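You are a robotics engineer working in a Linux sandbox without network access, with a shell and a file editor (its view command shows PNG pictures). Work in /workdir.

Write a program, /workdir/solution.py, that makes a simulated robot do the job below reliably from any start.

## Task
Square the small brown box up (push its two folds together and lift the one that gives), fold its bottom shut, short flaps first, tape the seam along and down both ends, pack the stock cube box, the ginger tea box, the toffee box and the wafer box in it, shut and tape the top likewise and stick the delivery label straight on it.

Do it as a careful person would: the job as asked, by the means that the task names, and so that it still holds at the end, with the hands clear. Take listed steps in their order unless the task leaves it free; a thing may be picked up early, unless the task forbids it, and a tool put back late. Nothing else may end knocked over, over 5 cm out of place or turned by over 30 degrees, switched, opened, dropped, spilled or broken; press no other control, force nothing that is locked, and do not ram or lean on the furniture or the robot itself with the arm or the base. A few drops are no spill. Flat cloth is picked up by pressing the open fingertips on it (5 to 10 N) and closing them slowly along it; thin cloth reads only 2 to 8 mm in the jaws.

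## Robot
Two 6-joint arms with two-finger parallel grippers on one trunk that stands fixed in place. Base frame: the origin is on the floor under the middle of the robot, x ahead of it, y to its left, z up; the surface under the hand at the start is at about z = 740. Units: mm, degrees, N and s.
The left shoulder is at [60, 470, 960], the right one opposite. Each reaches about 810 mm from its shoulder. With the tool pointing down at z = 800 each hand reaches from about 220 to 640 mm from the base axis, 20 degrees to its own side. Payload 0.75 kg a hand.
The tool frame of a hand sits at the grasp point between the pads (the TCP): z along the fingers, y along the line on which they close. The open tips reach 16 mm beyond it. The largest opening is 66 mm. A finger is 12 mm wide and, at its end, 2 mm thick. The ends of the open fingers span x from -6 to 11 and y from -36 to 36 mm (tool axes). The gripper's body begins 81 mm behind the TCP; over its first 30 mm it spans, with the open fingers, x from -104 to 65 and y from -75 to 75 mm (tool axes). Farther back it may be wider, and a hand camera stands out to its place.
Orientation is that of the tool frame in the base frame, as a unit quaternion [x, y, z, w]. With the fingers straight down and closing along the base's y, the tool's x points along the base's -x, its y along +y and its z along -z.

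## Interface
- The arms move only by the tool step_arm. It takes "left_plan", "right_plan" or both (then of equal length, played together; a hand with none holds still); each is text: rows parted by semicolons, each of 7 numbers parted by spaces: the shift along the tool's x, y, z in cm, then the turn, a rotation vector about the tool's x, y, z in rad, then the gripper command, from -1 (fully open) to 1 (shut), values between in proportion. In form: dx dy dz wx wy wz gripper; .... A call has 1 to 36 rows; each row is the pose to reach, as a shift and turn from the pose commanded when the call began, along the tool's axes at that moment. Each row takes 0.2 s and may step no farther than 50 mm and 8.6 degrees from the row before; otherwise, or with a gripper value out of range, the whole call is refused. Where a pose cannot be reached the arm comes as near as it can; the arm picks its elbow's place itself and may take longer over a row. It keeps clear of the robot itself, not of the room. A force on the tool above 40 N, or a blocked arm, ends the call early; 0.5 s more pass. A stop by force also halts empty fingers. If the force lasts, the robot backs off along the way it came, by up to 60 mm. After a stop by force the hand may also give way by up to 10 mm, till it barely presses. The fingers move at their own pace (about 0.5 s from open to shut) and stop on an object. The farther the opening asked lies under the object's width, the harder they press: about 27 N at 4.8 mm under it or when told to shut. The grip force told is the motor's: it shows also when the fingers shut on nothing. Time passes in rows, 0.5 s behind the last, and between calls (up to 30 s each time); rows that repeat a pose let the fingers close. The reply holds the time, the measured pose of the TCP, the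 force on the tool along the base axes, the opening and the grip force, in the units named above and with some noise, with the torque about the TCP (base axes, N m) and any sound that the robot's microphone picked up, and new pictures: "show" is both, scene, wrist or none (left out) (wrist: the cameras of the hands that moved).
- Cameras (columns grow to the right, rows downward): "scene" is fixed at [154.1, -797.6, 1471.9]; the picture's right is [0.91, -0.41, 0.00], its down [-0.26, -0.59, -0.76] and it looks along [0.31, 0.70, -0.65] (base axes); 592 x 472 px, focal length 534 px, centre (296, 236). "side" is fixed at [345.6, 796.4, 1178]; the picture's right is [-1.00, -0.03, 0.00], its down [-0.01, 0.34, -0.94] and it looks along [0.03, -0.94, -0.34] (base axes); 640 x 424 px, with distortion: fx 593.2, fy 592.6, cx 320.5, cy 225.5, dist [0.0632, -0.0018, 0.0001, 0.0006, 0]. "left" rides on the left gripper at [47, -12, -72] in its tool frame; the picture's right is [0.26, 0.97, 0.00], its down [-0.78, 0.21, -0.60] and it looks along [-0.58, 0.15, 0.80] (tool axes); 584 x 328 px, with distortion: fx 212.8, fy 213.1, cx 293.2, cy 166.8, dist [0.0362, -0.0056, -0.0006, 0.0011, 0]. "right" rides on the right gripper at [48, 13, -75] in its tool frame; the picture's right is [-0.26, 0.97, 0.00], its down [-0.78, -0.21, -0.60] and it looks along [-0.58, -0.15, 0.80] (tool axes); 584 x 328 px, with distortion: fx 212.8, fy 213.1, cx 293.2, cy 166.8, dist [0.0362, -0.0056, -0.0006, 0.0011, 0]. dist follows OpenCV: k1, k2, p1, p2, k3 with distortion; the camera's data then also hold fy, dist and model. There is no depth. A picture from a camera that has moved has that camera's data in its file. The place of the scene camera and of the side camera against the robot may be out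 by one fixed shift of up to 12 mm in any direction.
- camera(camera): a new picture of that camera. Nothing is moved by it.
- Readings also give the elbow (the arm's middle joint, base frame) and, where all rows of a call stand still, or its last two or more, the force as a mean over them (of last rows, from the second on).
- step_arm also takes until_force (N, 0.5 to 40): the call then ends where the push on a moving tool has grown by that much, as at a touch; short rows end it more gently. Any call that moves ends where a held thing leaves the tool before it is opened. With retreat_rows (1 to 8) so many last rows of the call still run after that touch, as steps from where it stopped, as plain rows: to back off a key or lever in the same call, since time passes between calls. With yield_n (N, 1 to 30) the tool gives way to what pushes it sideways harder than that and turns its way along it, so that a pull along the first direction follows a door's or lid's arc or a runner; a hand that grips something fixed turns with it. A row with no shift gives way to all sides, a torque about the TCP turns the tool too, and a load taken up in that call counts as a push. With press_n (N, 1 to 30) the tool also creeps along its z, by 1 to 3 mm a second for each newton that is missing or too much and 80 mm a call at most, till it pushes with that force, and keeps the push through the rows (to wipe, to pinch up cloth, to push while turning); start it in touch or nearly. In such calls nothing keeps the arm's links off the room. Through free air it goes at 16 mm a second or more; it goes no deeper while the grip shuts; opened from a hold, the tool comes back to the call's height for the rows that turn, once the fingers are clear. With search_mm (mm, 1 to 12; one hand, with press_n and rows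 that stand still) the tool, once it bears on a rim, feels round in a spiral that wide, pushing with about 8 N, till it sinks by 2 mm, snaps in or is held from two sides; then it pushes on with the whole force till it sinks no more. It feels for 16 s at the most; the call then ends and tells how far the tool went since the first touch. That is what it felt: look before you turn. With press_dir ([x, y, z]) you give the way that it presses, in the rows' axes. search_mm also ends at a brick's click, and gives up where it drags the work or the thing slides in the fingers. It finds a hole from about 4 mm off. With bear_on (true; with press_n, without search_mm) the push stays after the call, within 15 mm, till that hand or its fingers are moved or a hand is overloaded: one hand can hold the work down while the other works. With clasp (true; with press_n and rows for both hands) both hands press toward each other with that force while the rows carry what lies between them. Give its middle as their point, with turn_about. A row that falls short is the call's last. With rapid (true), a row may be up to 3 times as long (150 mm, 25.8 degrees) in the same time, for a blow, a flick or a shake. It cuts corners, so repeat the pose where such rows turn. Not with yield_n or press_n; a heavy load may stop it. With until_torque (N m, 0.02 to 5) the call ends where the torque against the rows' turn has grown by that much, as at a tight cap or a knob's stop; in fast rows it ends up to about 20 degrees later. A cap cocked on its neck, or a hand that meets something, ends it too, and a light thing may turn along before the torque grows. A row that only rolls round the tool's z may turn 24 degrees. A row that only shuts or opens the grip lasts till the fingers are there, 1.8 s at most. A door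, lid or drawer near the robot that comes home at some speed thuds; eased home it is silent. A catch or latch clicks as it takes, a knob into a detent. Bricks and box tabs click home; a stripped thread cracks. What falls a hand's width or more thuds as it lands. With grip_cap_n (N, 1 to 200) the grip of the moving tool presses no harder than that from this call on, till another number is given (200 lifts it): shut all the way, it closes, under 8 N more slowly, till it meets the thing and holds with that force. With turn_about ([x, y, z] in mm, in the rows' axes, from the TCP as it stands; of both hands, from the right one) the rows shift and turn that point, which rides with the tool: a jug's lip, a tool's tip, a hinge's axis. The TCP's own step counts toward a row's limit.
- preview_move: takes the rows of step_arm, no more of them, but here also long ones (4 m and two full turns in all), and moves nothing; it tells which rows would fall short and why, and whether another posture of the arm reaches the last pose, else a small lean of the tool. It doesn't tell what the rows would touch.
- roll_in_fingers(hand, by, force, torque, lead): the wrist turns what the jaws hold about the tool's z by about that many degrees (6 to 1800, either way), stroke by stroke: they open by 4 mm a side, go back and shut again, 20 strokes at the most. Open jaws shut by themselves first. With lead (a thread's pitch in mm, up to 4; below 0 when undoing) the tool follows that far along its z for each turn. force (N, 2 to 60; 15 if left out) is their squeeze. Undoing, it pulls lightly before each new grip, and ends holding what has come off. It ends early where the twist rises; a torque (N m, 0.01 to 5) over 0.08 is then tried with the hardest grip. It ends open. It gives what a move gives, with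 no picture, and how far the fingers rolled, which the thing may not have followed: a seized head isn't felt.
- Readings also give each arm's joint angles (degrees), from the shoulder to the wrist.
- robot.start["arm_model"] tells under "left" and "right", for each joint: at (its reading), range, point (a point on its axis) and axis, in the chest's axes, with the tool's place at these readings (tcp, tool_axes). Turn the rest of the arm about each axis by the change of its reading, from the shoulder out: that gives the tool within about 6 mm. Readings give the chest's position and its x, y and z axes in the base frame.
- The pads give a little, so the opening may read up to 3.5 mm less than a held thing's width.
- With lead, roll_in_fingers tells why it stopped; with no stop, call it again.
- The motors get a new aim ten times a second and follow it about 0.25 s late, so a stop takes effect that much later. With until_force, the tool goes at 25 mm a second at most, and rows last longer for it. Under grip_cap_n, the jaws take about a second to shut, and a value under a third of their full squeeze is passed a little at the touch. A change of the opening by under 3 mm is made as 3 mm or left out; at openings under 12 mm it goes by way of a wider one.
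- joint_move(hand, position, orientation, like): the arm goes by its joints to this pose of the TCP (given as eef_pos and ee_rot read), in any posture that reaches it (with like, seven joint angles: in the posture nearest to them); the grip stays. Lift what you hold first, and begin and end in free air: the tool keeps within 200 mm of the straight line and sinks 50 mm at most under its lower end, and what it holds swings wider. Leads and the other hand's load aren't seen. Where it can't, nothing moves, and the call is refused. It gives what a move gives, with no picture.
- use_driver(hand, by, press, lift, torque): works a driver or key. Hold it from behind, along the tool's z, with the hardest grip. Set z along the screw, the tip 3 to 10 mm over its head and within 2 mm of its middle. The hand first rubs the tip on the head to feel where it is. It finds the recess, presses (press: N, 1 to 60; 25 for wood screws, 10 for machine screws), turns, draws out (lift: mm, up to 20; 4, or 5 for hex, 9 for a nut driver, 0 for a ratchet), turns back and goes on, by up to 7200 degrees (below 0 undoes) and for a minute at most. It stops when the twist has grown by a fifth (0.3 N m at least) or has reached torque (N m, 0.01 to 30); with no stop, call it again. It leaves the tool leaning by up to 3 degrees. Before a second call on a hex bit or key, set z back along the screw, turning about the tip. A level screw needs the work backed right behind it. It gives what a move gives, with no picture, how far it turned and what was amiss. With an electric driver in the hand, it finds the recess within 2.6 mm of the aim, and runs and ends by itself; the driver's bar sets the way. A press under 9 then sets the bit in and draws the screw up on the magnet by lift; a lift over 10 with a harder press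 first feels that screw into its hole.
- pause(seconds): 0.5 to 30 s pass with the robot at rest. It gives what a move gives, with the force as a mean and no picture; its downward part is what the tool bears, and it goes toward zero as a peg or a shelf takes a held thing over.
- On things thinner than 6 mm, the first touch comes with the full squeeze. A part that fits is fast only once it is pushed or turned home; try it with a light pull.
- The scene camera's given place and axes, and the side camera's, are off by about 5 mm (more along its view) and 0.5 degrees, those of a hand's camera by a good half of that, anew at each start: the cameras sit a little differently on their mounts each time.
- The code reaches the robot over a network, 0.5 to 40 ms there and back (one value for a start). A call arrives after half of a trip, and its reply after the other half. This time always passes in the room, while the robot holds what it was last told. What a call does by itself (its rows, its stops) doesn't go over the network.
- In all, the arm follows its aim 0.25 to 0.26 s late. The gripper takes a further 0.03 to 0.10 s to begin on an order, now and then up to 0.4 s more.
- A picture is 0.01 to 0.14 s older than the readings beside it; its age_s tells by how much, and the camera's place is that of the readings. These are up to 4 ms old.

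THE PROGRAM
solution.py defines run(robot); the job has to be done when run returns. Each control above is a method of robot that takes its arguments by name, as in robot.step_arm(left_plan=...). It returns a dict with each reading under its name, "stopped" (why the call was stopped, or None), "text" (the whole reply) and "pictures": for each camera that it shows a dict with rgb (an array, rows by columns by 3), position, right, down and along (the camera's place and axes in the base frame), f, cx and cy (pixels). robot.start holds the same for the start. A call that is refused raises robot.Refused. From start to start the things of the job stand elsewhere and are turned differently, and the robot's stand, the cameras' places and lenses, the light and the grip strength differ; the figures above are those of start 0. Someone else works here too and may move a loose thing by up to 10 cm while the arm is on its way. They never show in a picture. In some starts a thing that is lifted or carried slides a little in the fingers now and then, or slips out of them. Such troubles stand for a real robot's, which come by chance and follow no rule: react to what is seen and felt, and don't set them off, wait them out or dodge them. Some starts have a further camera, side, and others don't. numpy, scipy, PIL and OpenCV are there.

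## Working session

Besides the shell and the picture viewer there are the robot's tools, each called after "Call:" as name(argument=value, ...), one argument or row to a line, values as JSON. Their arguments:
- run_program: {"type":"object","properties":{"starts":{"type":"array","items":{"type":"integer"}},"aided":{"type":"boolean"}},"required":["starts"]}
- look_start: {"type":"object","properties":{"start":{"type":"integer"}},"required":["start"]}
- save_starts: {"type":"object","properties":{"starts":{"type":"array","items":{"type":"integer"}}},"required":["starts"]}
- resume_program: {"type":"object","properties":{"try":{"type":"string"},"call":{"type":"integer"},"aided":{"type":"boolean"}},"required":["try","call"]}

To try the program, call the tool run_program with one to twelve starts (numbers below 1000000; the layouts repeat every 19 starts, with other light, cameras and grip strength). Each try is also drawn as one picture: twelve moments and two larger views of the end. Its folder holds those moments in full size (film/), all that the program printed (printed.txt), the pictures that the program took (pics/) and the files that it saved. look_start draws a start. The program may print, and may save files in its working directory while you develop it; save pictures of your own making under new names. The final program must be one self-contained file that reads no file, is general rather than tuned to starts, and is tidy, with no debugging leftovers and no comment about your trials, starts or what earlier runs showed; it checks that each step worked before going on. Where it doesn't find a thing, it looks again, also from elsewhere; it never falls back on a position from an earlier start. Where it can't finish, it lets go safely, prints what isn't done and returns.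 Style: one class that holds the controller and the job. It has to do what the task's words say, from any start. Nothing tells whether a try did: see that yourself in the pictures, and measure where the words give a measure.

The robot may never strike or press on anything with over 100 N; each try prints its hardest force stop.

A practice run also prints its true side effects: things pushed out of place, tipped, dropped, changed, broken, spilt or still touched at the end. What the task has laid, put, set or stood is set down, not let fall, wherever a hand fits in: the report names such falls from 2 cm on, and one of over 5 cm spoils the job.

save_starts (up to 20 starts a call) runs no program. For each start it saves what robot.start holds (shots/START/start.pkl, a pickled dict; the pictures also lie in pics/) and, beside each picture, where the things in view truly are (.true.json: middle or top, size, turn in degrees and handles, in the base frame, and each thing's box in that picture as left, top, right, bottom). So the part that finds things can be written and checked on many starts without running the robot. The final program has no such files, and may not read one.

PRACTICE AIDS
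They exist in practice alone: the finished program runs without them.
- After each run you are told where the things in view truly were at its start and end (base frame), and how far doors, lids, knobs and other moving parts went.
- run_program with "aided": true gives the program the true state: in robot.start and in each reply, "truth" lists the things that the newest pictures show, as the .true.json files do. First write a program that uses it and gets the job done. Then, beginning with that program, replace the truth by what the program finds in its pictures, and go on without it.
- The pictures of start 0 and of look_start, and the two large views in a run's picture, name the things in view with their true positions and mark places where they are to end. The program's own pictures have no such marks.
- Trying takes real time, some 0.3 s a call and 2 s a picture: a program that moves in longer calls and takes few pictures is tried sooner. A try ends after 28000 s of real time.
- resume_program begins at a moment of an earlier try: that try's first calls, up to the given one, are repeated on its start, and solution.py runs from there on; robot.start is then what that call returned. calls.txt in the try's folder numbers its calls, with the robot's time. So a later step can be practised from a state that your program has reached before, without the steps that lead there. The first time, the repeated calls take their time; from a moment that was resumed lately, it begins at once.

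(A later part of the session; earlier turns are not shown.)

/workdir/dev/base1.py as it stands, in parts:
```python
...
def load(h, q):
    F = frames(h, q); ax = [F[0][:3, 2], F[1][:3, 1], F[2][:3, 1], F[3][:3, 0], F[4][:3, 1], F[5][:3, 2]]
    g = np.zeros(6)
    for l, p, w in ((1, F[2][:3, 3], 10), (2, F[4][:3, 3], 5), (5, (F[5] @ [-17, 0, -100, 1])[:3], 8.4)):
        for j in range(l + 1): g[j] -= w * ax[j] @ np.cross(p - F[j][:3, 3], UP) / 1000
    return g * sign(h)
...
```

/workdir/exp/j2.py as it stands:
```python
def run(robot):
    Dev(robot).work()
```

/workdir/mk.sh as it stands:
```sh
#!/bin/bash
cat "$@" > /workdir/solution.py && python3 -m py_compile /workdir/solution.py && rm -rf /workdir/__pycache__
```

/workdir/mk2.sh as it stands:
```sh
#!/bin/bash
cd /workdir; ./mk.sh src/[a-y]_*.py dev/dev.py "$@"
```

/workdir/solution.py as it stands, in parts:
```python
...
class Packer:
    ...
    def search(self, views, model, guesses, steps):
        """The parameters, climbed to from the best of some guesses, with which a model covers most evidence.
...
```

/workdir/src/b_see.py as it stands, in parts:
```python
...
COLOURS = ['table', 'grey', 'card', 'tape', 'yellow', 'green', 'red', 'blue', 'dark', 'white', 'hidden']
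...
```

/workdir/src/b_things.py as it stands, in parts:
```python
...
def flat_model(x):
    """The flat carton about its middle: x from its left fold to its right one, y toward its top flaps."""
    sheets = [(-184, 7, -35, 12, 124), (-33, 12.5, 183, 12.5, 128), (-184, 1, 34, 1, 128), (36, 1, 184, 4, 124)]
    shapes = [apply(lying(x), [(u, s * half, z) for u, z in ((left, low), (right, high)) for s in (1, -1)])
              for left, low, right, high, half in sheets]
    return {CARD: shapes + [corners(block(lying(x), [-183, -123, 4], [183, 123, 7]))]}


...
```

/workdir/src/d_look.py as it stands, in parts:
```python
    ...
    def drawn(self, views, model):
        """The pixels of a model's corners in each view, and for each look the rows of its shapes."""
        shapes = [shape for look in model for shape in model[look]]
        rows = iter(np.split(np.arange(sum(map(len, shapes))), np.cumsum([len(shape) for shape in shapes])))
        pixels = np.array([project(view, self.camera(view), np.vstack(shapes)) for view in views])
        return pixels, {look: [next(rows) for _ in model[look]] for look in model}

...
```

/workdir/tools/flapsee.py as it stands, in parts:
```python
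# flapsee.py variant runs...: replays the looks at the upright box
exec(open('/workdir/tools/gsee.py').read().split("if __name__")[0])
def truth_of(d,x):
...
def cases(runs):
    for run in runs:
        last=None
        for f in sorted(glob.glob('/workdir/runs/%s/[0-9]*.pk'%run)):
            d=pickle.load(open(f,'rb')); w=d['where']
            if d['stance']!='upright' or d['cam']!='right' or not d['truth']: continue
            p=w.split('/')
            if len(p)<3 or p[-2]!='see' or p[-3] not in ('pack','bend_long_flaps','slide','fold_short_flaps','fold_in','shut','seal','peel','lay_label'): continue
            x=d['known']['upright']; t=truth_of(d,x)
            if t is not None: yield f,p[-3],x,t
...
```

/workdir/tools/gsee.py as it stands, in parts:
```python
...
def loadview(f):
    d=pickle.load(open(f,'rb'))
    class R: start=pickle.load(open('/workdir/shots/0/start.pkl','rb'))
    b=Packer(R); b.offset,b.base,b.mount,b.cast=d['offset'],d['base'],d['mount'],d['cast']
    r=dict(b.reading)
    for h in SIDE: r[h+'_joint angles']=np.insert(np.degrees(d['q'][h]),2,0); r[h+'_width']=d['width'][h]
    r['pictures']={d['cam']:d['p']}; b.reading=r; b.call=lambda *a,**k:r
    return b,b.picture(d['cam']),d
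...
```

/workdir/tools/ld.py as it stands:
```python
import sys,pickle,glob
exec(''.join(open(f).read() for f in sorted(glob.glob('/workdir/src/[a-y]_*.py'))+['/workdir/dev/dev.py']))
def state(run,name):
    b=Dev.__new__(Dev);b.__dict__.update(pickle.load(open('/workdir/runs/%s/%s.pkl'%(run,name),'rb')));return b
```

```bash
cd /workdir && cat dev/dev.py; cat lg; sed -n 1,30p tools/gsee.py; ./mk2.sh exp/j2.py
```

```text
import pickle, copy, os, sys, time, json, glob, traceback
np.set_printoptions(precision=1, suppress=True, linewidth=200)
BOX = 'small brown box'; GUN = 'red tape gun'
def fmt(v): return '[' + ' '.join('%.0f' % a for a in np.ravel(v)) + ']'
def pad(b):
    b.__dict__.setdefault('laid', None); b.__dict__.setdefault('dazzled', set())
    if 'tape gun' in b.known: b.known['tape gun'] = np.r_[b.known['tape gun'], 0][:4]
    if b.gun_home is not None: b.gun_home = np.r_[b.gun_home, 0][:4]
class Dev(Packer):
    """logging, truth and resume; every step stores the state so that resume=(try, k) goes on from step k"""
    def __init__(self, robot, resume=None, last=99, once=False):
        self.n = 0; self.truth = {}; self.k = 0
        Packer.__init__(self, robot) if not resume else None
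        if resume:
            self.adrift = set(); self.seat = np.zeros(5); self.setbacks = 0
            self.__dict__.update(pickle.load(open('/workdir/runs/%s/m%s.pkl' % resume, 'rb'))); self.robot = robot
            pad(self)
            if isinstance(self.dropped, set): self.dropped = dict.fromkeys(self.dropped, 'right')
        else:
            for t in robot.start.get('truth') or []: self.truth[t['name']] = dict(t, n=0)
        self.troubled = resume and str(resume[1]).startswith('T')
        self.first, self.last, self.once = self.k, last, once
    def log(self, *a):
        open('log.txt', 'a').write(' '.join(' '.join(map(str, a)).split()) + '\n')
    def steps(self):
        return Packer.steps(self)[self.first:self.last + 1]
    def attempt(self, what, step):
        names = [w for w, _ in Packer.steps(self)]
        if what in names:
            self.k = names.index(what)
            if not os.path.exists('m%d.pkl' % self.k): self.mark(self.k)
        def logged():
            try: step()
            except Exception as e:
                self.log('TROUBLE', self.n, what, repr(e)[:200], ['%s:%d' % (f.name, f.lineno) for f in traceback.extract_tb(sys.exc_info()[2])][1:]); raise
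        ok = Packer.attempt(self, what, logged)
        if not ok:
            self.snap('scene'); self.mark('T%d' % self.n)
            if self.once: raise StopIteration
        return ok
    def work(self):
        if self.troubled: self.recover()
        try: Packer.work(self); self.k += 1; self.mark(self.k)
        except StopIteration: pass
    def where(self):
        f, out = sys._getframe(2), []
        while f and f.f_code.co_name != 'logged':
            if f.f_code.co_name not in ('play', 'call', 'both', '<listcomp>', '_run_module_as_main', '_run_code', '<module>') and f.f_lineno < Dev.__init__.__code__.co_firstlineno: out.append((f.f_code.co_name, f.f_lineno))
            f = f.f_back
        return '/'.join(n for n, _ in out[::-1]) + (':%d' % out[min(1, len(out) - 1)][1] if out else '')
    def call(self, control, **a):
        self.n += 1
        r = Packer.call(self, control, **a); moved = []
        for t in r.get('truth') or []:
            old = self.truth.get(t['name'], {}); ref = old.get('ref')
            if 'yaw' in t and (t['name'] == BOX or not t['name'].startswith(BOX)):
                now = np.r_[t['centre'], t['yaw'], t['tilt']]
                if ref is not None and np.abs(now - ref).max() > 1.5: moved.append(t['name']); ref = now
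                if ref is None: ref = now
            self.truth[t['name']] = dict(t, n=self.n, ref=ref)
        if control == 'step_arm': self.tell(self.where(), [h[0] for h in SIDE if h + '_plan' in a], moved)
        elif control != 'camera': self.tell(self.where(), a.get('hand', 'r')[0], moved)
        else:
            if moved: self.tell('camera', '', moved)
            self.shot = r['pictures'][a['camera']]
            pickle.dump(dict(p=self.shot, cam=a['camera'], q={h: self.joints(h) for h in SIDE}, truth=r.get('truth'), offset=self.offset, base=self.base, mount=self.mount, cast=self.cast, known=self.known, stance=self.stance, where=self.where(), width={h: self.reading[h + '_width'] for h in SIDE}), open('%03d.pk' % self.n, 'wb'))
        for line in r['text'].split('\n'):
            k = line.split(':')[0]
            if not (k.startswith(('left_', 'right_', 'chest', 'clock', 'taken', 'stops so far')) or 'allow a turn' in k): self.log('  >', self.n, line[:250])
        return r
    def rows(self, hand, path):
        pickle.dump((self.n + 1, hand, np.array(path), self.joints(hand)), open('paths.pkl', 'ab'))
        return Packer.rows(self, hand, path)
    def mark(self, name):
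        d = {k: v for k, v in self.__dict__.items() if k not in ('robot', 'shot')}
        d['reading'] = {k: v for k, v in self.reading.items() if k != 'pictures'}
        pickle.dump(d, open('m%s.pkl' % name, 'wb')); self.log('MARK', name, 'call', self.n, 't=%.0f' % self.reading['clock'])
    def snap(self, cam):
        self.call('camera', camera=cam)
    def refine(self, *a, **k):
        r = Packer.refine(self, *a, **k)
        self.log('  fit', self.n, self.where(), np.round(r[0][:8], 1), 'hits', fmt(r[1]), 'of', fmt(r[2]), 'doubt %.1f' % r[3][:3].max())
        return r
    def see(self, hand, name, *a, **k):
        x = Packer.see(self, hand, name, *a, **k); t = self.true_x(name)
        self.log('  SAW', name, fmt(x), '' if t is None else 'error ' + fmt(np.r_[x[:2] - t[:2], wrap(x[2] - t[2], 180)]))
        return x
    def taped(self, end, *a, **k):
        r = Packer.taped(self, end, *a, **k); self.log('  TAPED', end, r); return r
    def true_x(self, name):
        try:
            if name == 'flat': F = true_flat({n: t for n, t in self.truth.items() if t['n'] >= self.n - 1}); return np.r_[apply(F, [185, 0, 0])[:2], heading(F[:, 0])]
            if name in STANCES:
                T = self.true_box(2); return np.r_[T[:2, 3], self.truth[BOX]['yaw'] + (90 if name == 'tube' else 0)]
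            t = self.truth[{'tape gun': GUN, 'feeder': 'delivery label', 'label': 'delivery label'}.get(name, name)]
            return np.r_[t['centre'][:2], t['yaw'] + (90 if name in ('feeder', 'label') else 0)]
        except Exception: return None
    def tell(self, tag, hands='lr', things=()):
        r = self.reading; s = '%d %s t=%.0f' % (self.n, tag, r['clock'])
        for h in SIDE:
            if h[0] in hands: s += ' | %s %s e%s F%s w%.1f' % (h[0].upper(), fmt(self.at(h)[:3, 3]), fmt(self.at(h)[:3, 3] - self.aim(h)[:3, 3]), fmt(r[h + '_contact_force']), r[h + '_width']) + (' g%.0f' % r[h + '_grasp_force'] if 'jaws' in tag else '')
        ang = {''.join(w[0] for w in n.split()[3:]): t['now'] for n, t in sorted(self.truth.items()) if 'now' in t and t['n'] == self.n}
        old = self.__dict__.setdefault('ang', {}); ang = {k: v for k, v in ang.items() if abs(v - old.get(k, 0)) > 1.5}; old.update(ang)
        s += ' | ' + ' '.join('%s %.0f' % a for a in ang.items() if a[0] not in ('bw', 'rw') or 'lw' not in ang)
        for n in things:
            t = self.truth[n]; s += ' | %s %s y%d t%d' % (n[:5], fmt(t['centre']), t['yaw'], t['tilt'])
            if n == GUN and 'roll' in tag: s = s[:s.rindex('|') + 2] + gunpose(self)
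        if 'roll' in tag: s += ' box %s' % (fmt(apply(inv(self.box()), self.true_box()[:3, 3])))
        self.log(s)
    def true_box(self, fresh=1):
        """origin in the middle, X left->right, Y to the top flaps, Z front->back"""
        M = {'front': (0, 0, -76.75), 'back': (0, 0, 76.75), 'left': (-111.75, 0, 0), 'right': (111.75, 0, 0)}; A = []; P = []
        last = max(t['n'] for n, t in self.truth.items() if n.startswith(BOX))
        for n, t in self.truth.items():
            w = n.split()[3:]
            if not n.startswith(BOX) or t['n'] < last - fresh + 1 or w == ['inside']: continue
            if not w: A.append(M['front']); P.append(t['centre'])
            elif w[1] == 'wall': A.append(M[w[0]]); P.append(t['centre'])
            else: A.append(np.add(M[w[0]], [0, (51 if w[0] in ('front', 'back') else 47) * (1 if w[1] == 'top' else -1), 0])); P.append(t['pivot'])
        A, P = np.array(A, float), np.array(P, float)
        R = Rotation.align_vectors(P - P.mean(0), A - A.mean(0))[0].as_matrix()
        return pose(P.mean(0) - R @ A.mean(0), R)
def gunpose(b):
    t = b.truth[GUN]; c = np.array(t['centre'], float); h = np.array(t['handles'], float).ravel()[:3] - c; Bi = inv(b.box())
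    h = Bi[:3, :3] @ h; phi = math.degrees(math.atan2(h[2], -h[0])) + 11; zz = cos(t['tilt']); r = apply(Bi, c) + Rotation.align_vectors([unit(h), [0, -1, zz]], [unit([-88, -18, 0]), UP], weights=[10, 1])[0].apply(ROLLER)
    return 'phi %.0f t%.0f roller %s fk %s' % (phi, t['tilt'], fmt(r), fmt(apply(Bi @ b.at('right') @ inv(b.grip), ROLLER)))
def true_flat(T):
    loc = {'': (110, 0), ' left wall': (75, 0), ' back wall': (260, 0), ' right wall': (295, 0), ' left top flap': (75, 85), ' left bottom flap': (75, -85), ' right top flap': (295, 85), ' right bottom flap': (295, -85), ' front top flap': (110, 88.7), ' front bottom flap': (110, -88.7), ' back top flap': (260, 88.7), ' back bottom flap': (260, -88.7)}
    A = np.array([v for k, v in loc.items() if BOX + k in T]); B = np.array([T[BOX + k]['centre'][:2] for k in loc if BOX + k in T]); assert len(A) > 1
    a = A - A.mean(0); b = B - B.mean(0); R = rot(UP, math.degrees(math.atan2((a[:, 0] * b[:, 1] - a[:, 1] * b[:, 0]).sum(), (a * b).sum())))
    return pose(np.r_[B.mean(0) - R[:2, :2] @ A.mean(0), 740], R)
#!/bin/bash
# lg run from to [regex to drop]
awk -v a=$2 -v b=$3 '{n=($1=="fit"||$1==">"||$1=="TROUBLE")?$2:($1!~/^[0-9]+$/)?m:$1; m=n; if(n+0>=a&&n+0<=b)print}' /workdir/runs/$1/log.txt | grep -Ev "${4:-travel.*\| *$}" | sed -E 's/ t=[0-9]+//; s/\/move//; s/^([0-9]+ |fit [0-9]+ )([a-z_]+\/)*([a-z_]+\/[a-z_]+:)/\1\3/; s/ w66.0| w65.9| w66.1| w0.0| w0.1//g; s/ \| *$//; s/ \|//g; s/-0([] ])/0\1/g; s/; the commanded.*//; s/a move ended early: //'
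# gsee.py run call...: finds the gun in these pictures, as if it had fallen
exec(open('/workdir/tools/ld.py').read())
def loadview(f):
    d=pickle.load(open(f,'rb'))
    class R: start=pickle.load(open('/workdir/shots/0/start.pkl','rb'))
    b=Packer(R); b.offset,b.base,b.mount,b.cast=d['offset'],d['base'],d['mount'],d['cast']
    r=dict(b.reading)
    for h in SIDE: r[h+'_joint angles']=np.insert(np.degrees(d['q'][h]),2,0); r[h+'_width']=d['width'][h]
    r['pictures']={d['cam']:d['p']}; b.reading=r; b.call=lambda *a,**k:r
    return b,b.picture(d['cam']),d
if __name__=='__main__':
    ims=[]
    for f in sys.argv[1:]:
        b,v,d=loadview('/workdir/runs/%s.pk'%f); t0=time.process_time()
        g=[g for rest in range(4) for g in b.spot([v],'tape gun',(100,-900),(850,-100),np.arange(0,360,20),rest)]
        if not g: print(f,'no guess'); continue
        x,sure=b.fit([v],'tape gun',g); t=[t for t in d['truth'] if t['name']==GUN]
        m=THINGS['tape gun']['model']; r=b.refine([v],m,x,np.array(THINGS['tape gun']['spread']))
        print(f,len(g),fmt(x),sure,r[1],r[2],'cover',[int(b.cover([v],m(b.search([v],m,[a for a in g if a[3]==k],[20,20,10,0])))) for k in range(4)],'true',[(fmt(a['centre']),a['yaw'],a['tilt']) for a in t],'cpu %.1f'%(time.process_time()-t0))
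        im=np.clip(np.exp(v['logs'])-12,0,255).astype(np.uint8); px,gr=b.drawn([v],m(x))
        for look in gr:
            for rows in gr[look]: cv2.polylines(im,[cv2.convexHull(px[0][rows].astype(np.int32))],True,(0,255,0),1)
        pal=np.random.default_rng(3).integers(0,255,(20,3)).astype(np.uint8)
        for n,c in dict(red=(255,0,0),tape=(160,90,0),card=(220,180,120),grey=(128,128,128),dark=(30,30,30),table=(90,110,160),white=(255,255,255),hidden=(80,0,80)).items(): pal[COLOURS.index(n)]=c
        ims.append(np.hstack([im,pal[v['colours']]]))
    cv2.imwrite('/workdir/view/a.png',np.vstack(ims)[...,::-1])
```

Call:
run_program(
  starts=[243,241,245],
  aided=true,
)

```text
start 243: the program ran to its end; ended at 1453 s after 556 calls; force stops 0; side effects: none; picture: runs/101_start243/film.png
truly, at the start (base frame, mm): stock cube box middle [253.0, 12.0, 755.0], turned 117.0 degrees; small brown box inside top [227.0, -202.0, 818.0], turned -76.0 degrees; ginger tea box middle [280.0, 212.0, 760.0], turned -116.0 degrees; toffee box middle [389.0, -7.0, 756.0], turned -14.0 degrees; wafer box middle [370.0, 105.0, 759.0], turned -82.0 degrees; delivery label middle [529.0, -11.0, 815.0], turned -86.0 degrees; small brown box back top flap middle [392.0, -315.0, 751.0], turned to 0.0 degrees (shut 90.0, open 0.0); small brown box back wall middle [306.0, -337.0, 751.0], turned to 178.0 degrees (shut 90.0, open 0.0); small brown box right top flap middle [397.0, -350.0, 744.0], turned to -0.0 degrees (shut 90.0, open 0.0); small brown box right wall middle [314.0, -371.0, 744.0], turned to 2.0 degrees (shut 90.0, open 0.0); small brown box front top flap middle [356.0, -170.0, 742.0], turned to 0.0 degrees (shut 90.0, open 0.0);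 small brown box left top flap middle [344.0, -137.0, 748.0], turned to 0.0 degrees (shut 90.0, open 0.0); small brown box left wall middle [262.0, -157.0, 748.0], turned to 2.0 degrees (shut 90.0, open 0.0); small brown box back bottom flap middle [220.0, -358.0, 751.0], turned to 0.0 degrees (shut 90.0, open 0.0); label feeder middle [555.0, -9.0, 777.0], turned -86.0 degrees; small brown box right bottom flap middle [232.0, -391.0, 744.0], turned to -0.0 degrees (shut 90.0, open 0.0)
truly, at the end (base frame, mm): small brown box middle [305.0, -144.0, 792.0], turned -2.0 degrees; stock cube box middle [251.0, -177.0, 762.0], turned -2.0 degrees; small brown box inside top [302.0, -221.0, 748.0], turned -2.0 degrees; ginger tea box middle [357.0, -265.0, 767.0], turned 1.0 degrees; toffee box middle [254.0, -258.0, 763.0], turned 176.0 degrees; wafer box middle [357.0, -183.0, 766.0], turned -4.0 degrees; delivery label middle [325.0, -194.0, 845.0], turned -91.0 degrees; small brown box back top flap middle [302.0, -260.0, 843.0], turned to 90.2 degrees (shut 90.0, open 0.0); small brown box back wall middle [301.0, -298.0, 792.0], turned to 90.4 degrees (shut 90.0, open 0.0); small brown box left top flap middle [229.0, -218.0, 839.0], turned to 89.9 degrees (shut 90.0, open 0.0); small brown box right top flap middle [376.0, -224.0, 839.0], turned to 89.9 degrees (shut 90.0, open 0.0); red tape gun middle [417.0, -551.0, 769.0], turned 19.0 degrees; small brown box front top flap middle [304.0, -182.0, 843.0], turned to 90.2 degrees (shut 90.0, open 0.0); small brown box left wall middle [191.0, -217.0, 792.0], turned to 89.6 degrees (shut 90.0, open 0.0); small brown box right wall middle [414.0, -225.0, 792.0], turned to 89.6 degrees (shut 90.0, open 0.0); small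 brown box back bottom flap middle [302.0, -260.0, 742.0], turned to 90.0 degrees (shut 90.0, open 0.0)
truly, parts that move: small brown box back top flap turns from 90 (shut) to 0 (open) degrees: 0 at the start, -25.1 to 90.3 on the way, 90.2 at the end; small brown box back wall turns from 90 (shut) to 0 (open) degrees: 178 at the start, 89.9 to 178 on the way, 90.4 at the end; small brown box right top flap turns from 90 (shut) to 0 (open) degrees: -0 at the start, -0 to 117.5 on the way, 89.9 at the end; small brown box right wall turns from 90 (shut) to 0 (open) degrees: 2 at the start, 2 to 90.1 on the way, 89.6 at the end; small brown box front top flap turns from 90 (shut) to 0 (open) degrees: 0 at the start, -26.5 to 90.3 on the way, 90.2 at the end; small brown box left top flap turns from 90 (shut) to 0 (open) degrees: 0 at the start, 0 to 116.2 on the way, 89.9 at the end; small brown box left wall turns from 90 (shut) to 0 (open) degrees: 2 at the start, 2 to 90.1 on the way, 89.6 at the end; small brown box back bottom flap turns from 90 (shut) to 0 (open) degrees: 0 at the start, -8.1 to 90.3 on the way, 90 at the end
Could not pack 2 of the goods: a move was stopped in row 7 (left hand): the held thing left the tool; the commanded pose is now the measured one.
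The box is packed, taped and labelled.

start 241: the program ran to its end; ended at 1590 s after 592 calls; force stops 1, the hardest at 40 N; side effects: none; picture: runs/101_start241/film.png
truly, at the start (base frame, mm): small brown box middle [414.0, -236.0, 742.0], turned -106.0 degrees; stock cube box middle [299.0, -31.0, 755.0], turned -13.0 degrees; small brown box inside top [371.0, -224.0, 818.0], turned -106.0 degrees; ginger tea box middle [273.0, 90.0, 760.0], turned 53.0 degrees; toffee box middle [449.0, -19.0, 756.0], turned 66.0 degrees; wafer box middle [518.0, 146.0, 759.0], turned -11.0 degrees; delivery label middle [596.0, 19.0, 815.0], turned -91.0 degrees; small brown box left bottom flap middle [342.0, -179.0, 748.0], turned to 0.0 degrees (shut 90.0, open 0.0); small brown box front bottom flap middle [328.0, -211.0, 742.0], turned to 0.0 degrees (shut 90.0, open 0.0); small brown box left wall middle [424.0, -202.0, 748.0], turned to 2.0 degrees (shut 90.0, open 0.0); small brown box back bottom flap middle [287.0, -355.0, 751.0], turned to 0.0 degrees (shut 90.0, open 0.0); small brown box back wall middle [372.0, -380.0, 751.0], turned to 178.0 degrees (shut 90.0, open 0.0); small brown box right bottom flap middle [281.0, -390.0, 744.0], turned to -0.0 degrees (shut 90.0, open 0.0); small brown box left top flap middle [505.0, -226.0, 748.0], turned to 0.0 degrees (shut 90.0, open 0.0); small brown box front top flap middle [499.0, -261.0, 742.0], turned to 0.0 degrees (shut 90.0, open 0.0); small brown box right wall middle [362.0, -414.0, 744.0], turned to 2.0 degrees (shut 90.0, open 0.0)
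truly, at the end (base frame, mm): small brown box middle [403.0, -61.0, 792.0], turned -30.0 degrees; stock cube box middle [337.0, -70.0, 762.0], turned 147.0 degrees; small brown box inside top [364.0, -128.0, 748.0], turned -30.0 degrees; ginger tea box middle [386.0, -189.0, 767.0], turned -29.0 degrees; toffee box middle [294.0, -140.0, 763.0], turned 150.0 degrees; wafer box middle [431.0, -119.0, 766.0], turned 149.0 degrees; delivery label middle [357.0, -131.0, 845.0], turned -118.0 degrees; small brown box back top flap middle [344.0, -161.0, 843.0], turned to 90.2 degrees (shut 90.0, open 0.0); red tape gun middle [395.0, -662.0, 769.0], turned 20.0 degrees; small brown box back wall middle [325.0, -194.0, 792.0], turned to 90.1 degrees (shut 90.0, open 0.0); small brown box right top flap middle [427.0, -165.0, 839.0], turned to 90.0 degrees (shut 90.0, open 0.0); small brown box right wall middle [460.0, -184.0, 792.0], turned to 89.9 degrees (shut 90.0, open 0.0); small brown box left top flap middle [300.0, -90.0, 839.0], turned to 90.0 degrees (shut 90.0, open 0.0); small brown box front top flap middle [383.0, -94.0, 843.0], turned to 90.3 degrees (shut 90.0, open 0.0)
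truly, parts that move: small brown box left bottom flap turns from 90 (shut) to 0 (open) degrees: 0 at the start, 0 to 130.8 on the way, 89.7 at the end; small brown box front bottom flap turns from 90 (shut) to 0 (open) degrees: 0 at the start, -1.5 to 90.3 on the way, 90 at the end; small brown box left wall turns from 90 (shut) to 0 (open) degrees: 2 at the start, 2 to 89.9 on the way, 89.9 at the end; small brown box back bottom flap turns from 90 (shut) to 0 (open) degrees: 0 at the start, -11.9 to 90.3 on the way, 90 at the end; small brown box back wall turns from 90 (shut) to 0 (open) degrees: 178 at the start, 90.1 to 178 on the way, 90.1 at the end; small brown box right bottom flap turns from 90 (shut) to 0 (open) degrees: -0 at the start, -0 to 117.3 on the way, 89.7 at the end; small brown box left top flap turns from 90 (shut) to 0 (open) degrees: 0 at the start, 0 to 117 on the way, 90 at the end; small brown box front top flap turns from 90 (shut) to 0 (open) degrees: 0 at the start, -20.6 to 90.3 on the way, 90.3 at the end
Could not shut and tape its bottom: the long flaps are not down.
Could not turn it over: the right arm could not follow.
Could not pack 3 of the goods: the right hand cannot get at its work.
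Could not shut and tape the top: the tape has gaps.
The box is packed, taped and labelled.

start 245: the program ran to its end; ended at 1375 s after 509 calls; force stops 0; side effects: none; picture: runs/101_start245/film.png
truly, at the start (base frame, mm): small brown box middle [460.0, -143.0, 742.0], turned -124.0 degrees; stock cube box middle [283.0, -21.0, 755.0], turned 27.0 degrees; small brown box inside top [423.0, -118.0, 818.0], turned -124.0 degrees; ginger tea box middle [271.0, 144.0, 760.0], turned -119.0 degrees; toffee box middle [459.0, 93.0, 756.0], turned 177.0 degrees; wafer box middle [428.0, 205.0, 759.0], turned 154.0 degrees; delivery label middle [566.0, 138.0, 815.0], turned -107.0 degrees; small brown box front bottom flap middle [387.0, -93.0, 742.0], turned to 0.0 degrees (shut 90.0, open 0.0); small brown box left bottom flap middle [410.0, -66.0, 748.0], turned to 0.0 degrees (shut 90.0, open 0.0); small brown box back bottom flap middle [303.0, -217.0, 751.0], turned to 0.0 degrees (shut 90.0, open 0.0); small brown box left wall middle [480.0, -113.0, 748.0], turned to 2.0 degrees (shut 90.0, open 0.0); small brown box right bottom flap middle [287.0, -249.0, 744.0], turned to -0.0 degrees (shut 90.0, open 0.0); small brown box back wall middle [377.0, -267.0, 751.0], turned to 178.0 degrees (shut 90.0, open 0.0); small brown box right wall middle [357.0, -296.0, 744.0], turned to 2.0 degrees (shut 90.0, open 0.0); small brown box left top flap middle [551.0, -161.0, 748.0], turned to 0.0 degrees (shut 90.0, open 0.0); small brown box front top flap middle [534.0, -192.0, 742.0], turned to 0.0 degrees (shut 90.0, open 0.0)
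truly, at the end (base frame, mm): small brown box middle [399.0, -48.0, 792.0], turned -35.0 degrees; stock cube box middle [336.0, -47.0, 762.0], turned -36.0 degrees; small brown box inside top [355.0, -111.0, 748.0], turned -35.0 degrees; ginger tea box middle [426.0, -106.0, 767.0], turned 139.0 degrees; toffee box middle [285.0, -114.0, 763.0], turned 146.0 degrees; wafer box middle [376.0, -173.0, 766.0], turned 145.0 degrees; delivery label middle [354.0, -109.0, 845.0], turned -126.0 degrees; red tape gun middle [501.0, -488.0, 769.0], turned 23.0 degrees; small brown box back top flap middle [333.0, -143.0, 843.0], turned to 90.2 degrees (shut 90.0, open 0.0); small brown box right top flap middle [415.0, -153.0, 839.0], turned to 90.0 degrees (shut 90.0, open 0.0); small brown box back wall middle [311.0, -174.0, 792.0], turned to 90.2 degrees (shut 90.0, open 0.0); small brown box right wall middle [447.0, -175.0, 792.0], turned to 89.8 degrees (shut 90.0, open 0.0); small brown box front top flap middle [377.0, -79.0, 843.0], turned to 90.3 degrees (shut 90.0, open 0.0)
truly, parts that move: small brown box front bottom flap turns from 90 (shut) to 0 (open) degrees: 0 at the start, -1.5 to 90.3 on the way, 90 at the end; small brown box left bottom flap turns from 90 (shut) to 0 (open) degrees: 0 at the start, 0 to 123.8 on the way, 89.7 at the end; small brown box back bottom flap turns from 90 (shut) to 0 (open) degrees: 0 at the start, -9.5 to 90.3 on the way, 90 at the end; small brown box left wall turns from 90 (shut) to 0 (open) degrees: 2 at the start, 2 to 93.7 on the way, 89.8 at the end; small brown box right bottom flap turns from 90 (shut) to 0 (open) degrees: -0 at the start, -0 to 130.2 on the way, 89.7 at the end; small brown box back wall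 turns from 90 (shut) to 0 (open) degrees: 178 at the start, 86.3 to 178 on the way, 90.2 at the end; small brown box right wall turns from 90 (shut) to 0 (open) degrees: 2 at the start, 2 to 93.7 on the way, 89.8 at the end; small brown box left top flap turns from 90 (shut) to 0 (open) degrees: 0 at the start, 0 to 116.2 on the way, 90 at the end
The box is packed, taped and labelled.
```

```bash
cd /workdir && cp bak/final100.py solution.py; grep -h "adjust" runs/101_start243/log.txt | cut -c1-330; echo; grep TROUBLE runs/101_start241/log.txt | cut -c1-330; grep "> " runs/101_start241/log.txt | grep -v "sound\|grown" | cut -c1-200 | head; python3 - <<'E'
import glob,re,numpy as np
out=[]
for f in sorted(glob.glob('/workdir/runs/0[789]*_start*/log.txt')+glob.glob('/workdir/runs/1*_start*/log.txt')):
    for l in open(f):
        if 'adjust' in l:
            m=re.search(r'hits \[(.*?)\] of \[(.*?)\]',l); h,s=[np.array(g.split(),float) for g in m.groups()]
            if len(h)>6: out.append((np.sort(h/np.maximum(s,1))[2],f.split('/')[3],h.sum()/s.sum()))
out.sort(); print(len(out)); print([('%.2f'%a,b[:3]+b[9:],int(b[9:])%19,'%.2f'%c) for a,b,c in out[:25]])
E
```

```text
fit 8 survey/adjust:1368 [ 283.9 -263.9 -75.3 -0.5 0.7 0.7 2.2 1.1] hits [49 160 33 62] of [57 174 33 64] doubt 12.2
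fit 44 survey/adjust:1372 [ 289.9 -260.1 -75.7 -0.5 -0.3 -0. -0. 2.4] hits [32 126 33 62 112 101 59 107 59 102 78 51 61 108 36 79 138 39] of [44 167 34 64 172 146 110 159 93 152 129 84 83 136 111 135 162 140] doubt 8.8

TROUBLE 157 shut and tape its bottom RuntimeError('the long flaps are not down') ['seal:2210', 'shut:2006']
TROUBLE 249 turn it over RuntimeError('the right arm could not follow') ['turn_over:1774', 'together:1568', 'reach:1097', 'travel:1077', 'travel:1077', 'travel:1076']
TROUBLE 356 pack 3 of the goods RuntimeError('the right hand cannot get at its work') ['pack:1889', 'lift_goods:1484', 'take:1420', 'plan:1409', 'reach:1094']
TROUBLE 545 shut and tape the top RuntimeError('the tape has gaps') ['seal:2213']
> 205 heard: rip
> 206 heard: rip
> 207 heard: rip
> 209 heard: rip, rip
> 211 heard: rip, rip, rip, rip
> 215 heard: rip
> 216 heard: rip
> 218 heard: snap
> 241 right hand out of reach, approached as far as the arm can: row 3 (row 3: the arm would meet the robot's body; short by 12.0 mm and 3.0 degrees)
> 244 right hand out of reach, approached as far as the arm can: row 2 (row 2: the arm would meet the robot's body; short by 8.0 mm and 2.0 degrees)
103
[('0.00', '085102', 7, '0.50'), ('0.00', '085102', 7, '0.54'), ('0.02', '085102', 7, '0.43'), ('0.05', '085102', 7, '0.53'), ('0.08', '085102', 7, '0.49'), ('0.41', '08491', 15, '0.65'), ('0.45', '07953', 15, '0.62'), ('0.45', '095224', 15, '0.66'), ('0.48', '097234', 6, '0.67'), ('0.50', '07925', 6, '0.68'), ('0.52', '08491', 15, '0.62'), ('0.53', '091120', 6, '0.69'), ('0.54', '101243', 15, '0.65'), ('0.55', '07425', 6, '0.70'), ('0.55', '08482', 6, '0.70'), ('0.55', '07025', 6, '0.69'), ('0.56', '07825', 6, '0.69'), ('0.59', '097231', 3, '0.78'), ('0.62', '091102', 7, '0.78'), ('0.63', '091118',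 4, '0.76'), ('0.65', '07822', 3, '0.78'), ('0.65', '085104', 9, '0.78'), ('0.66', '07942', 4, '0.77'), ('0.66', '08159', 2, '0.79'), ('0.66', '091123', 9, '0.81')]
```

```bash
cd /workdir && grep -n "STAND\|'stand'" src/*.py | cut -c1-190; grep -n "CARD\b" src/*.py | cut -c1-170; sed -n 1,42p src/b_box.py; cat > tools/flatview.py <<'E'
# flatview.py run: the survey's pictures with the fitted flat outline
exec(open('/workdir/tools/gsee.py').read().split("if __name__")[0])
run='/workdir/runs/'+sys.argv[1]
m=pickle.load(open(run+'/m1.pkl','rb')); fs=[f for f in sorted(glob.glob(run+'/[0-9]*.pk')) if int(f[-6:-3])<=m['n']][-18:]
ims=[]
for f in fs:
    b,v,d=loadview(f); b.offset,b.base,b.mount=m['offset'],m['base'],m['mount']
    im=np.clip(np.exp(v['logs'])-12,0,255).astype(np.uint8); px,gr=b.drawn([v],flat_model(m['known']['flat']))
    hid=v['colours']==COLOURS.index('hidden'); im[hid]=im[hid]//2+np.uint8([60,0,60])
    for look in gr:
        for rows in gr[look]: cv2.polylines(im,[cv2.convexHull(px[0][rows].astype(np.int32))],True,(0,255,0),1)
    ims.append(cv2.resize(im,(438,246),interpolation=cv2.INTER_AREA))
ims=ims[2:]
cv2.imwrite('/workdir/view/a.png',np.vstack([np.hstack(ims[i:i+4]) for i in range(0,16,4)])[...,::-1])
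E
python3 tools/flatview.py 101_start243
```

```text
src/a_geom.py:17:TABLE, STAND = 740.0, 175.0
src/c_ctrl.py:59:        self.solids = {'stand': [block(pose(), [-200, -800, 700], [STAND, 800, 836])],
src/e_find.py:119:        self.solids['unseen'] = [block(pose(), [STAND, -800, 700], [900, 600, 830]),
src/g_job.py:81:        fixed = self.obstacles(('box', 'stand', 'shoulders', *GOODS))
src/g_job.py:95:            yield 3 * (apply(lying(x), [[-140, -127, 0], [180, -127, 0]])[:, 0].min() - STAND - 8 * pull.any())
src/g_job.py:109:        fixed, flat = self.obstacles(('box', 'stand', 'shoulders', *GOODS)), self.known['flat']
src/b_see.py:45:        if look != CARD:
src/b_things.py:6:CARD = 'card tape/yellow green red blue'
src/b_things.py:21:    return {CARD: shapes + [corners(block(lying(x), [-183, -123, 4], [183, 123, 7]))]}
src/b_things.py:30:    return {CARD: [corners(solid) for solid in (*box_solids('upright', x), footprint(x, -4))]}
src/b_things.py:116:    'flat': thing(flat_solids, CARD, 750, (330, 450), (0, 35), flat_model),
src/b_things.py:117:    'tube': thing(partial(box_solids, 'tube'), CARD, 820, (340, 480), (25, 55), extras=[20, 2, 2, 2, 2]),
src/b_things.py:118:    'inverted': thing(partial(box_solids, 'inverted'), CARD, 870, (380, 480), (45, 65), extras=[4, 3, 3, 3, 3]),
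src/b_things.py:119:    'upright': thing(partial(box_solids, 'upright'), CARD, 820, (340, 460), (40, 60), upright_model, [1, 3, 3, 3, 3]),

# ------------------------------------------------------------------ the box

FAR, LEFT, NEAR, RIGHT = range(4)
BOX_HEIGHT = {'inverted': 866.3, 'upright': 792.5}
TOP = 53.5
SQUARING, BENCH, FILLING = np.array([[385., -230, -85], [355, -130, -31], [370, -235, 0]])
CREEP = np.array([0, -10, -5])      # how the light, empty box shifts while its short flaps pull it square


def hinge(side, angle=0.0, skew=0.0):
    """An upper flap in the frame of the standing box: x inward, y along its crease, z along the flap."""
    x, y, z = rot(UP, 90 * side) @ ([76.75, 0, 51] if side % 2 else [111.75, 0, 47])
    turn = 180 + 90 * side - (0 if side % 2 else skew)
    return pose([x + y * sin(skew), y * cos(skew), z], rot(UP, turn) @ rot(EY, angle))


def box_pose(stance, x):
    """The frame of the squared box: in its middle, x along the seam, z through the end that is worked on."""
    if stance == 'tube':
        return lying(x, TABLE + 1.75 + 76.75 * cos(x[3])) @ pose(R=axes(-EX, y=-UP))
    return lying(x, BOX_HEIGHT[stance])


def box_solids(stance, x):
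    """Walls and flaps of the squared box. x: its place and heading, its skew, and how far its flaps are folded."""
    B, solids = box_pose(stance, x), []
    for side in range(4):
        half = 110 if side % 2 else 74
        wall = B @ hinge(side, 0, x[3])
        below = (51 if side % 2 else 47) * 2 + (3 if stance == 'upright' else 76)
        solids.append(block(wall, [-1.75, -half - 1, -below], [1.75, half + 1, 0]))
        solids.append(block(wall @ pose(R=rot(EY, x[4 + side])), [-1.75, -half, 0], [1.75, half, 76]))
    return solids


def with_flaps(x, angles):
    return np.r_[x[:4], [angles.get(flap, x[4 + flap]) for flap in range(4)]]


def footprint(x, margin=0):
    return block(lying(x), [-114 - margin, -79 - margin, 0], [114 + margin, 79 + margin, 60])
```

View /workdir/view/a.png

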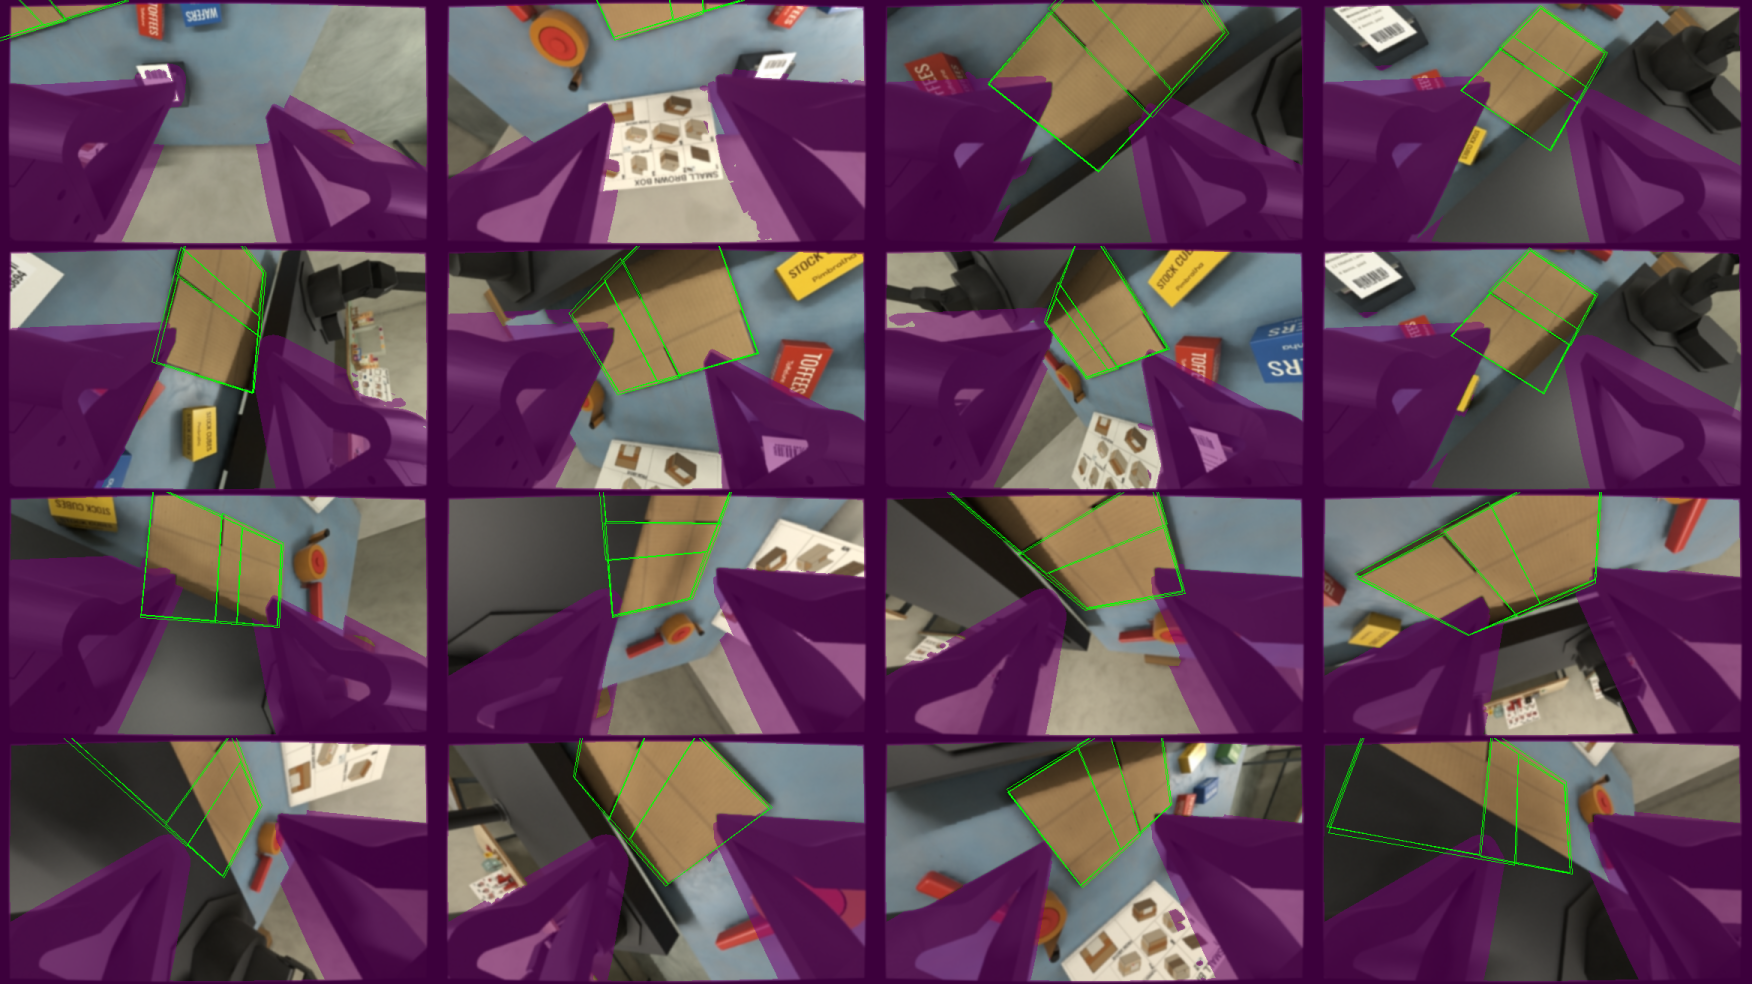

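```bash
cd /workdir && grep "> " runs/101_start241/log.txt | grep -v "heard\|grown" | cut -c1-220; ./lg 101_start241 128 160 | cut -c1-230; echo ...; ./lg 101_start241 236 256 xxx | cut -c1-200
```

```text
> 241 right hand out of reach, approached as far as the arm can: row 3 (row 3: the arm would meet the robot's body; short by 12.0 mm and 3.0 degrees)
> 244 right hand out of reach, approached as far as the arm can: row 2 (row 2: the arm would meet the robot's body; short by 8.0 mm and 2.0 degrees)
> 247 right hand out of reach, approached as far as the arm can: row 1 (row 1: the arm would meet the robot's body; short by 4.0 mm and 1.0 degrees)
> 498 stopped in row 1 (right hand): the force on the tool passed its limit at 40 N (the readings are from after the stop); the commanded pose is now the measured one
128 fold_in/fold_short_flaps:1953 R [298 -108 1025] e[1 0 -5] F[-1 1 -2] rbf 59 small [392 -73 866] y145 t90
fit 130 see/fit:1301 [ 344.3 -136.3 -33. 4.9 4.7 8.4 67.9 5.4] hits [102] of [109] doubt 0.7
SAW inverted [344 -136 -33 5 5 8 68 5] error [0 -3 2]
132 fold_short_flaps/fold:1937 R [452 -207 997] e[0 -2 -2] F[1 0 1]
133 fold_short_flaps/fold:1938 R [408 -170 905] e[-2 2 2] F[0 2 6] lbf 131 small [393 -72 868] y145 t90
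134 fold_in/fold_short_flaps:1953 R [398 -163 1027] e[-1 0 -3] F[0 0 -2] lbf 66 small [394 -74 866] y145 t90
fit 136 see/fit:1301 [ 342.2 -133.2 -33.6 1.4 68. 7.9 67.9 5.8] hits [90] of [109] doubt 0.7
SAW inverted [342 -133 -34 1 68 8 68 6] error [-4 2 1]
140 shut/fold_in:1973 R [331 -179 947] e[0 -1 -1] F[1 1 3] w65.7
141 shut/fold_in:1974 R [329 -176 911] e[1 -1 2] F[3 3 4] w65.7 bbf -5 lbf 99 rbf 83 small [377 -64 870] y145 t92
142 shut/fold_in:1975 R [330 -176 906] e[2 0 3] F[2 0 7] w65.8 lbf 105 lw 89 rbf 87
143 shut/fold_in:1976 L [369 -62 1010] e[-1 0 0] F[1 -1 2] w65.8
144 shut/fold_in:1977 L [340 -112 985] e[4 2 9] F[-3 6 4] w65.7 btf 6 fbf 39 small [375 -67 866] y145 t90
145 shut/fold_in:1978 R [292 -153 1026] e[-1 -1 -3] F[0 -1 -4] w65.8 bbf -1 lbf 87 rbf 84 small [373 -68 866] y145 t90
146 shut/fold_in:1979 L [332 -124 971] e[2 0 11] F[-1 4 6] fbf 51
147 shut/fold_in:1981 L [349 -99 1040] e[1 -1 -10] F[0 0 -2] w65.8 btf 1 fbf 39 small [376 -65 866] y144 t90
148 shut/fold_in:1982 L [319 90 1074] e[1 -3 -6] F[3 -3 0] w65.8
fit 151 see/fit:1301 [ 326.3 -132.6 -29.5 -1.5 85. 47.6 84.9 7.8] hits [80] of [102] doubt 1.4
SAW inverted [326 -133 -30 -2 85 48 85 8] error [-3 -6 6]
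153 shut/fold:1937 R [331 -242 1004] e[0 0 0] F[0 2 2]
154 shut/fold:1938 R [361 -186 926] e[-1 0 -2] F[4 3 1] bbf 25 btf -1 fbf 34 small [381 -16 866] y155 t90
156 seal/shut:2000 L [307 -115 914] e[-1 -6 20] F[-2 -1 14] w65.3 bbf 19 btf 1 fbf 90 lbf 90 rbf 106 small [371 -9 866] y161 t90 toffe [490 -4 756] y12 t0
157 seal/shut:2001 R [332 -239 1026] e[0 0 -2] F[1 0 -3]
TROUBLE 157 shut and tape its bottom RuntimeError('the long flaps are not down') ['seal:2210', 'shut:2006']
MARK T158 call 158
159 let_go:2320 L [300 -77 979] e[-1 0 -7] F[2 -4 -1] w65.8 btf -1 fbf 49 rbf 88 small [367 9 866] y163 t90 toffe [492 8 756] y1 t0
...
236 go_to_any/travel:1083 R [163 -287 1125] e[2 1 1] F[1 2 2] w65.8
fit 237 see/fit:1301 [ 339.4 -124.6 -24.5 4.5 91. 92.9 89.5 90.2] hits [134] of [160] doubt 0.5
SAW inverted [339 -125 -25 5 91 93 90 90] error [-4 -5 2]
238 reach/travel:1097 L [591 -12 945] e[-1 2 -1] F[0 1 1]
239 reach/travel:1097 L [392 -13 843] e[-1 1 -3] F[0 -1 1]
240 reach/travel:1097 R [317 -245 891] e[-1 0 -1] F[4 1 1] w65.8 btf 1
241 reach/travel:1097 R [297 -240 857] e[8 -3 13] F[2 -1 1] w65.8
> 241 right hand out of reach, approached as far as the arm can: row 3 (row 3: the arm would meet the robot's body; short by 12.0 mm and 3.0 degrees)
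242 travel/anchor:1074 L [391 -13 843] e[-2 2 -3] F[-4 3 1]
243 travel/anchor:1074 R [297 -240 858] e[0 0 0] F[1 0 -3] w65.8
244 travel/travel:1077 R [297 -239 857] e[9 -3 12] F[1 0 2] w65.8
> 244 right hand out of reach, approached as far as the arm can: row 2 (row 2: the arm would meet the robot's body; short by 8.0 mm and 2.0 degrees)
245 travel/anchor:1074 L [391 -13 843] e[-2 2 -3] F[-4 2 2]
246 travel/anchor:1074 R [297 -240 856] e[0 0 -1] F[-1 0 -3] w65.8
247 travel/travel:1077 R [297 -239 857] e[9 -3 12] F[2 0 2] w65.8
> 247 right hand out of reach, approached as far as the arm can: row 1 (row 1: the arm would meet the robot's body; short by 4.0 mm and 1.0 degrees)
248 travel/anchor:1074 L [391 -13 843] e[-2 2 -3] F[-3 2 2]
249 travel/anchor:1074 R [297 -239 857] e[0 0 1] F[0 0 1] w65.8
TROUBLE 249 turn it over RuntimeError('the right arm could not follow') ['turn_over:1774', 'together:1568', 'reach:1097', 'travel:1077', 'travel:1077', 'travel:1076']
MARK T250 call 250
251 let_go:2320 L [411 31 888] e[-1 -1 -2] F[5 -4 -3]
252 let_go:2320 R [275 -284 905] e[-1 0 1] F[0 0 -4] w65.8
253 go_to_any/travel:1083 L [299 449 1090] e[-1 -1 0] F[3 -1 1]
254 go_to_any/travel:1083 R [299 -450 1089] e[-1 0 -1] F[1 1 -2] w65.8
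255 go_to_any/travel:1083 R [201 -288 1107] e[-1 0 4] F[0 0 1] w65.8
fit 256 see/fit:1301 [ 340.2 -118.5 -25.8 3.3 90. 93.1 89.4 90. ] hits [129] of [146] doubt 0.6
SAW inverted [340 -119 -26 3 90 93 89 90] error [-3 1 1]
```

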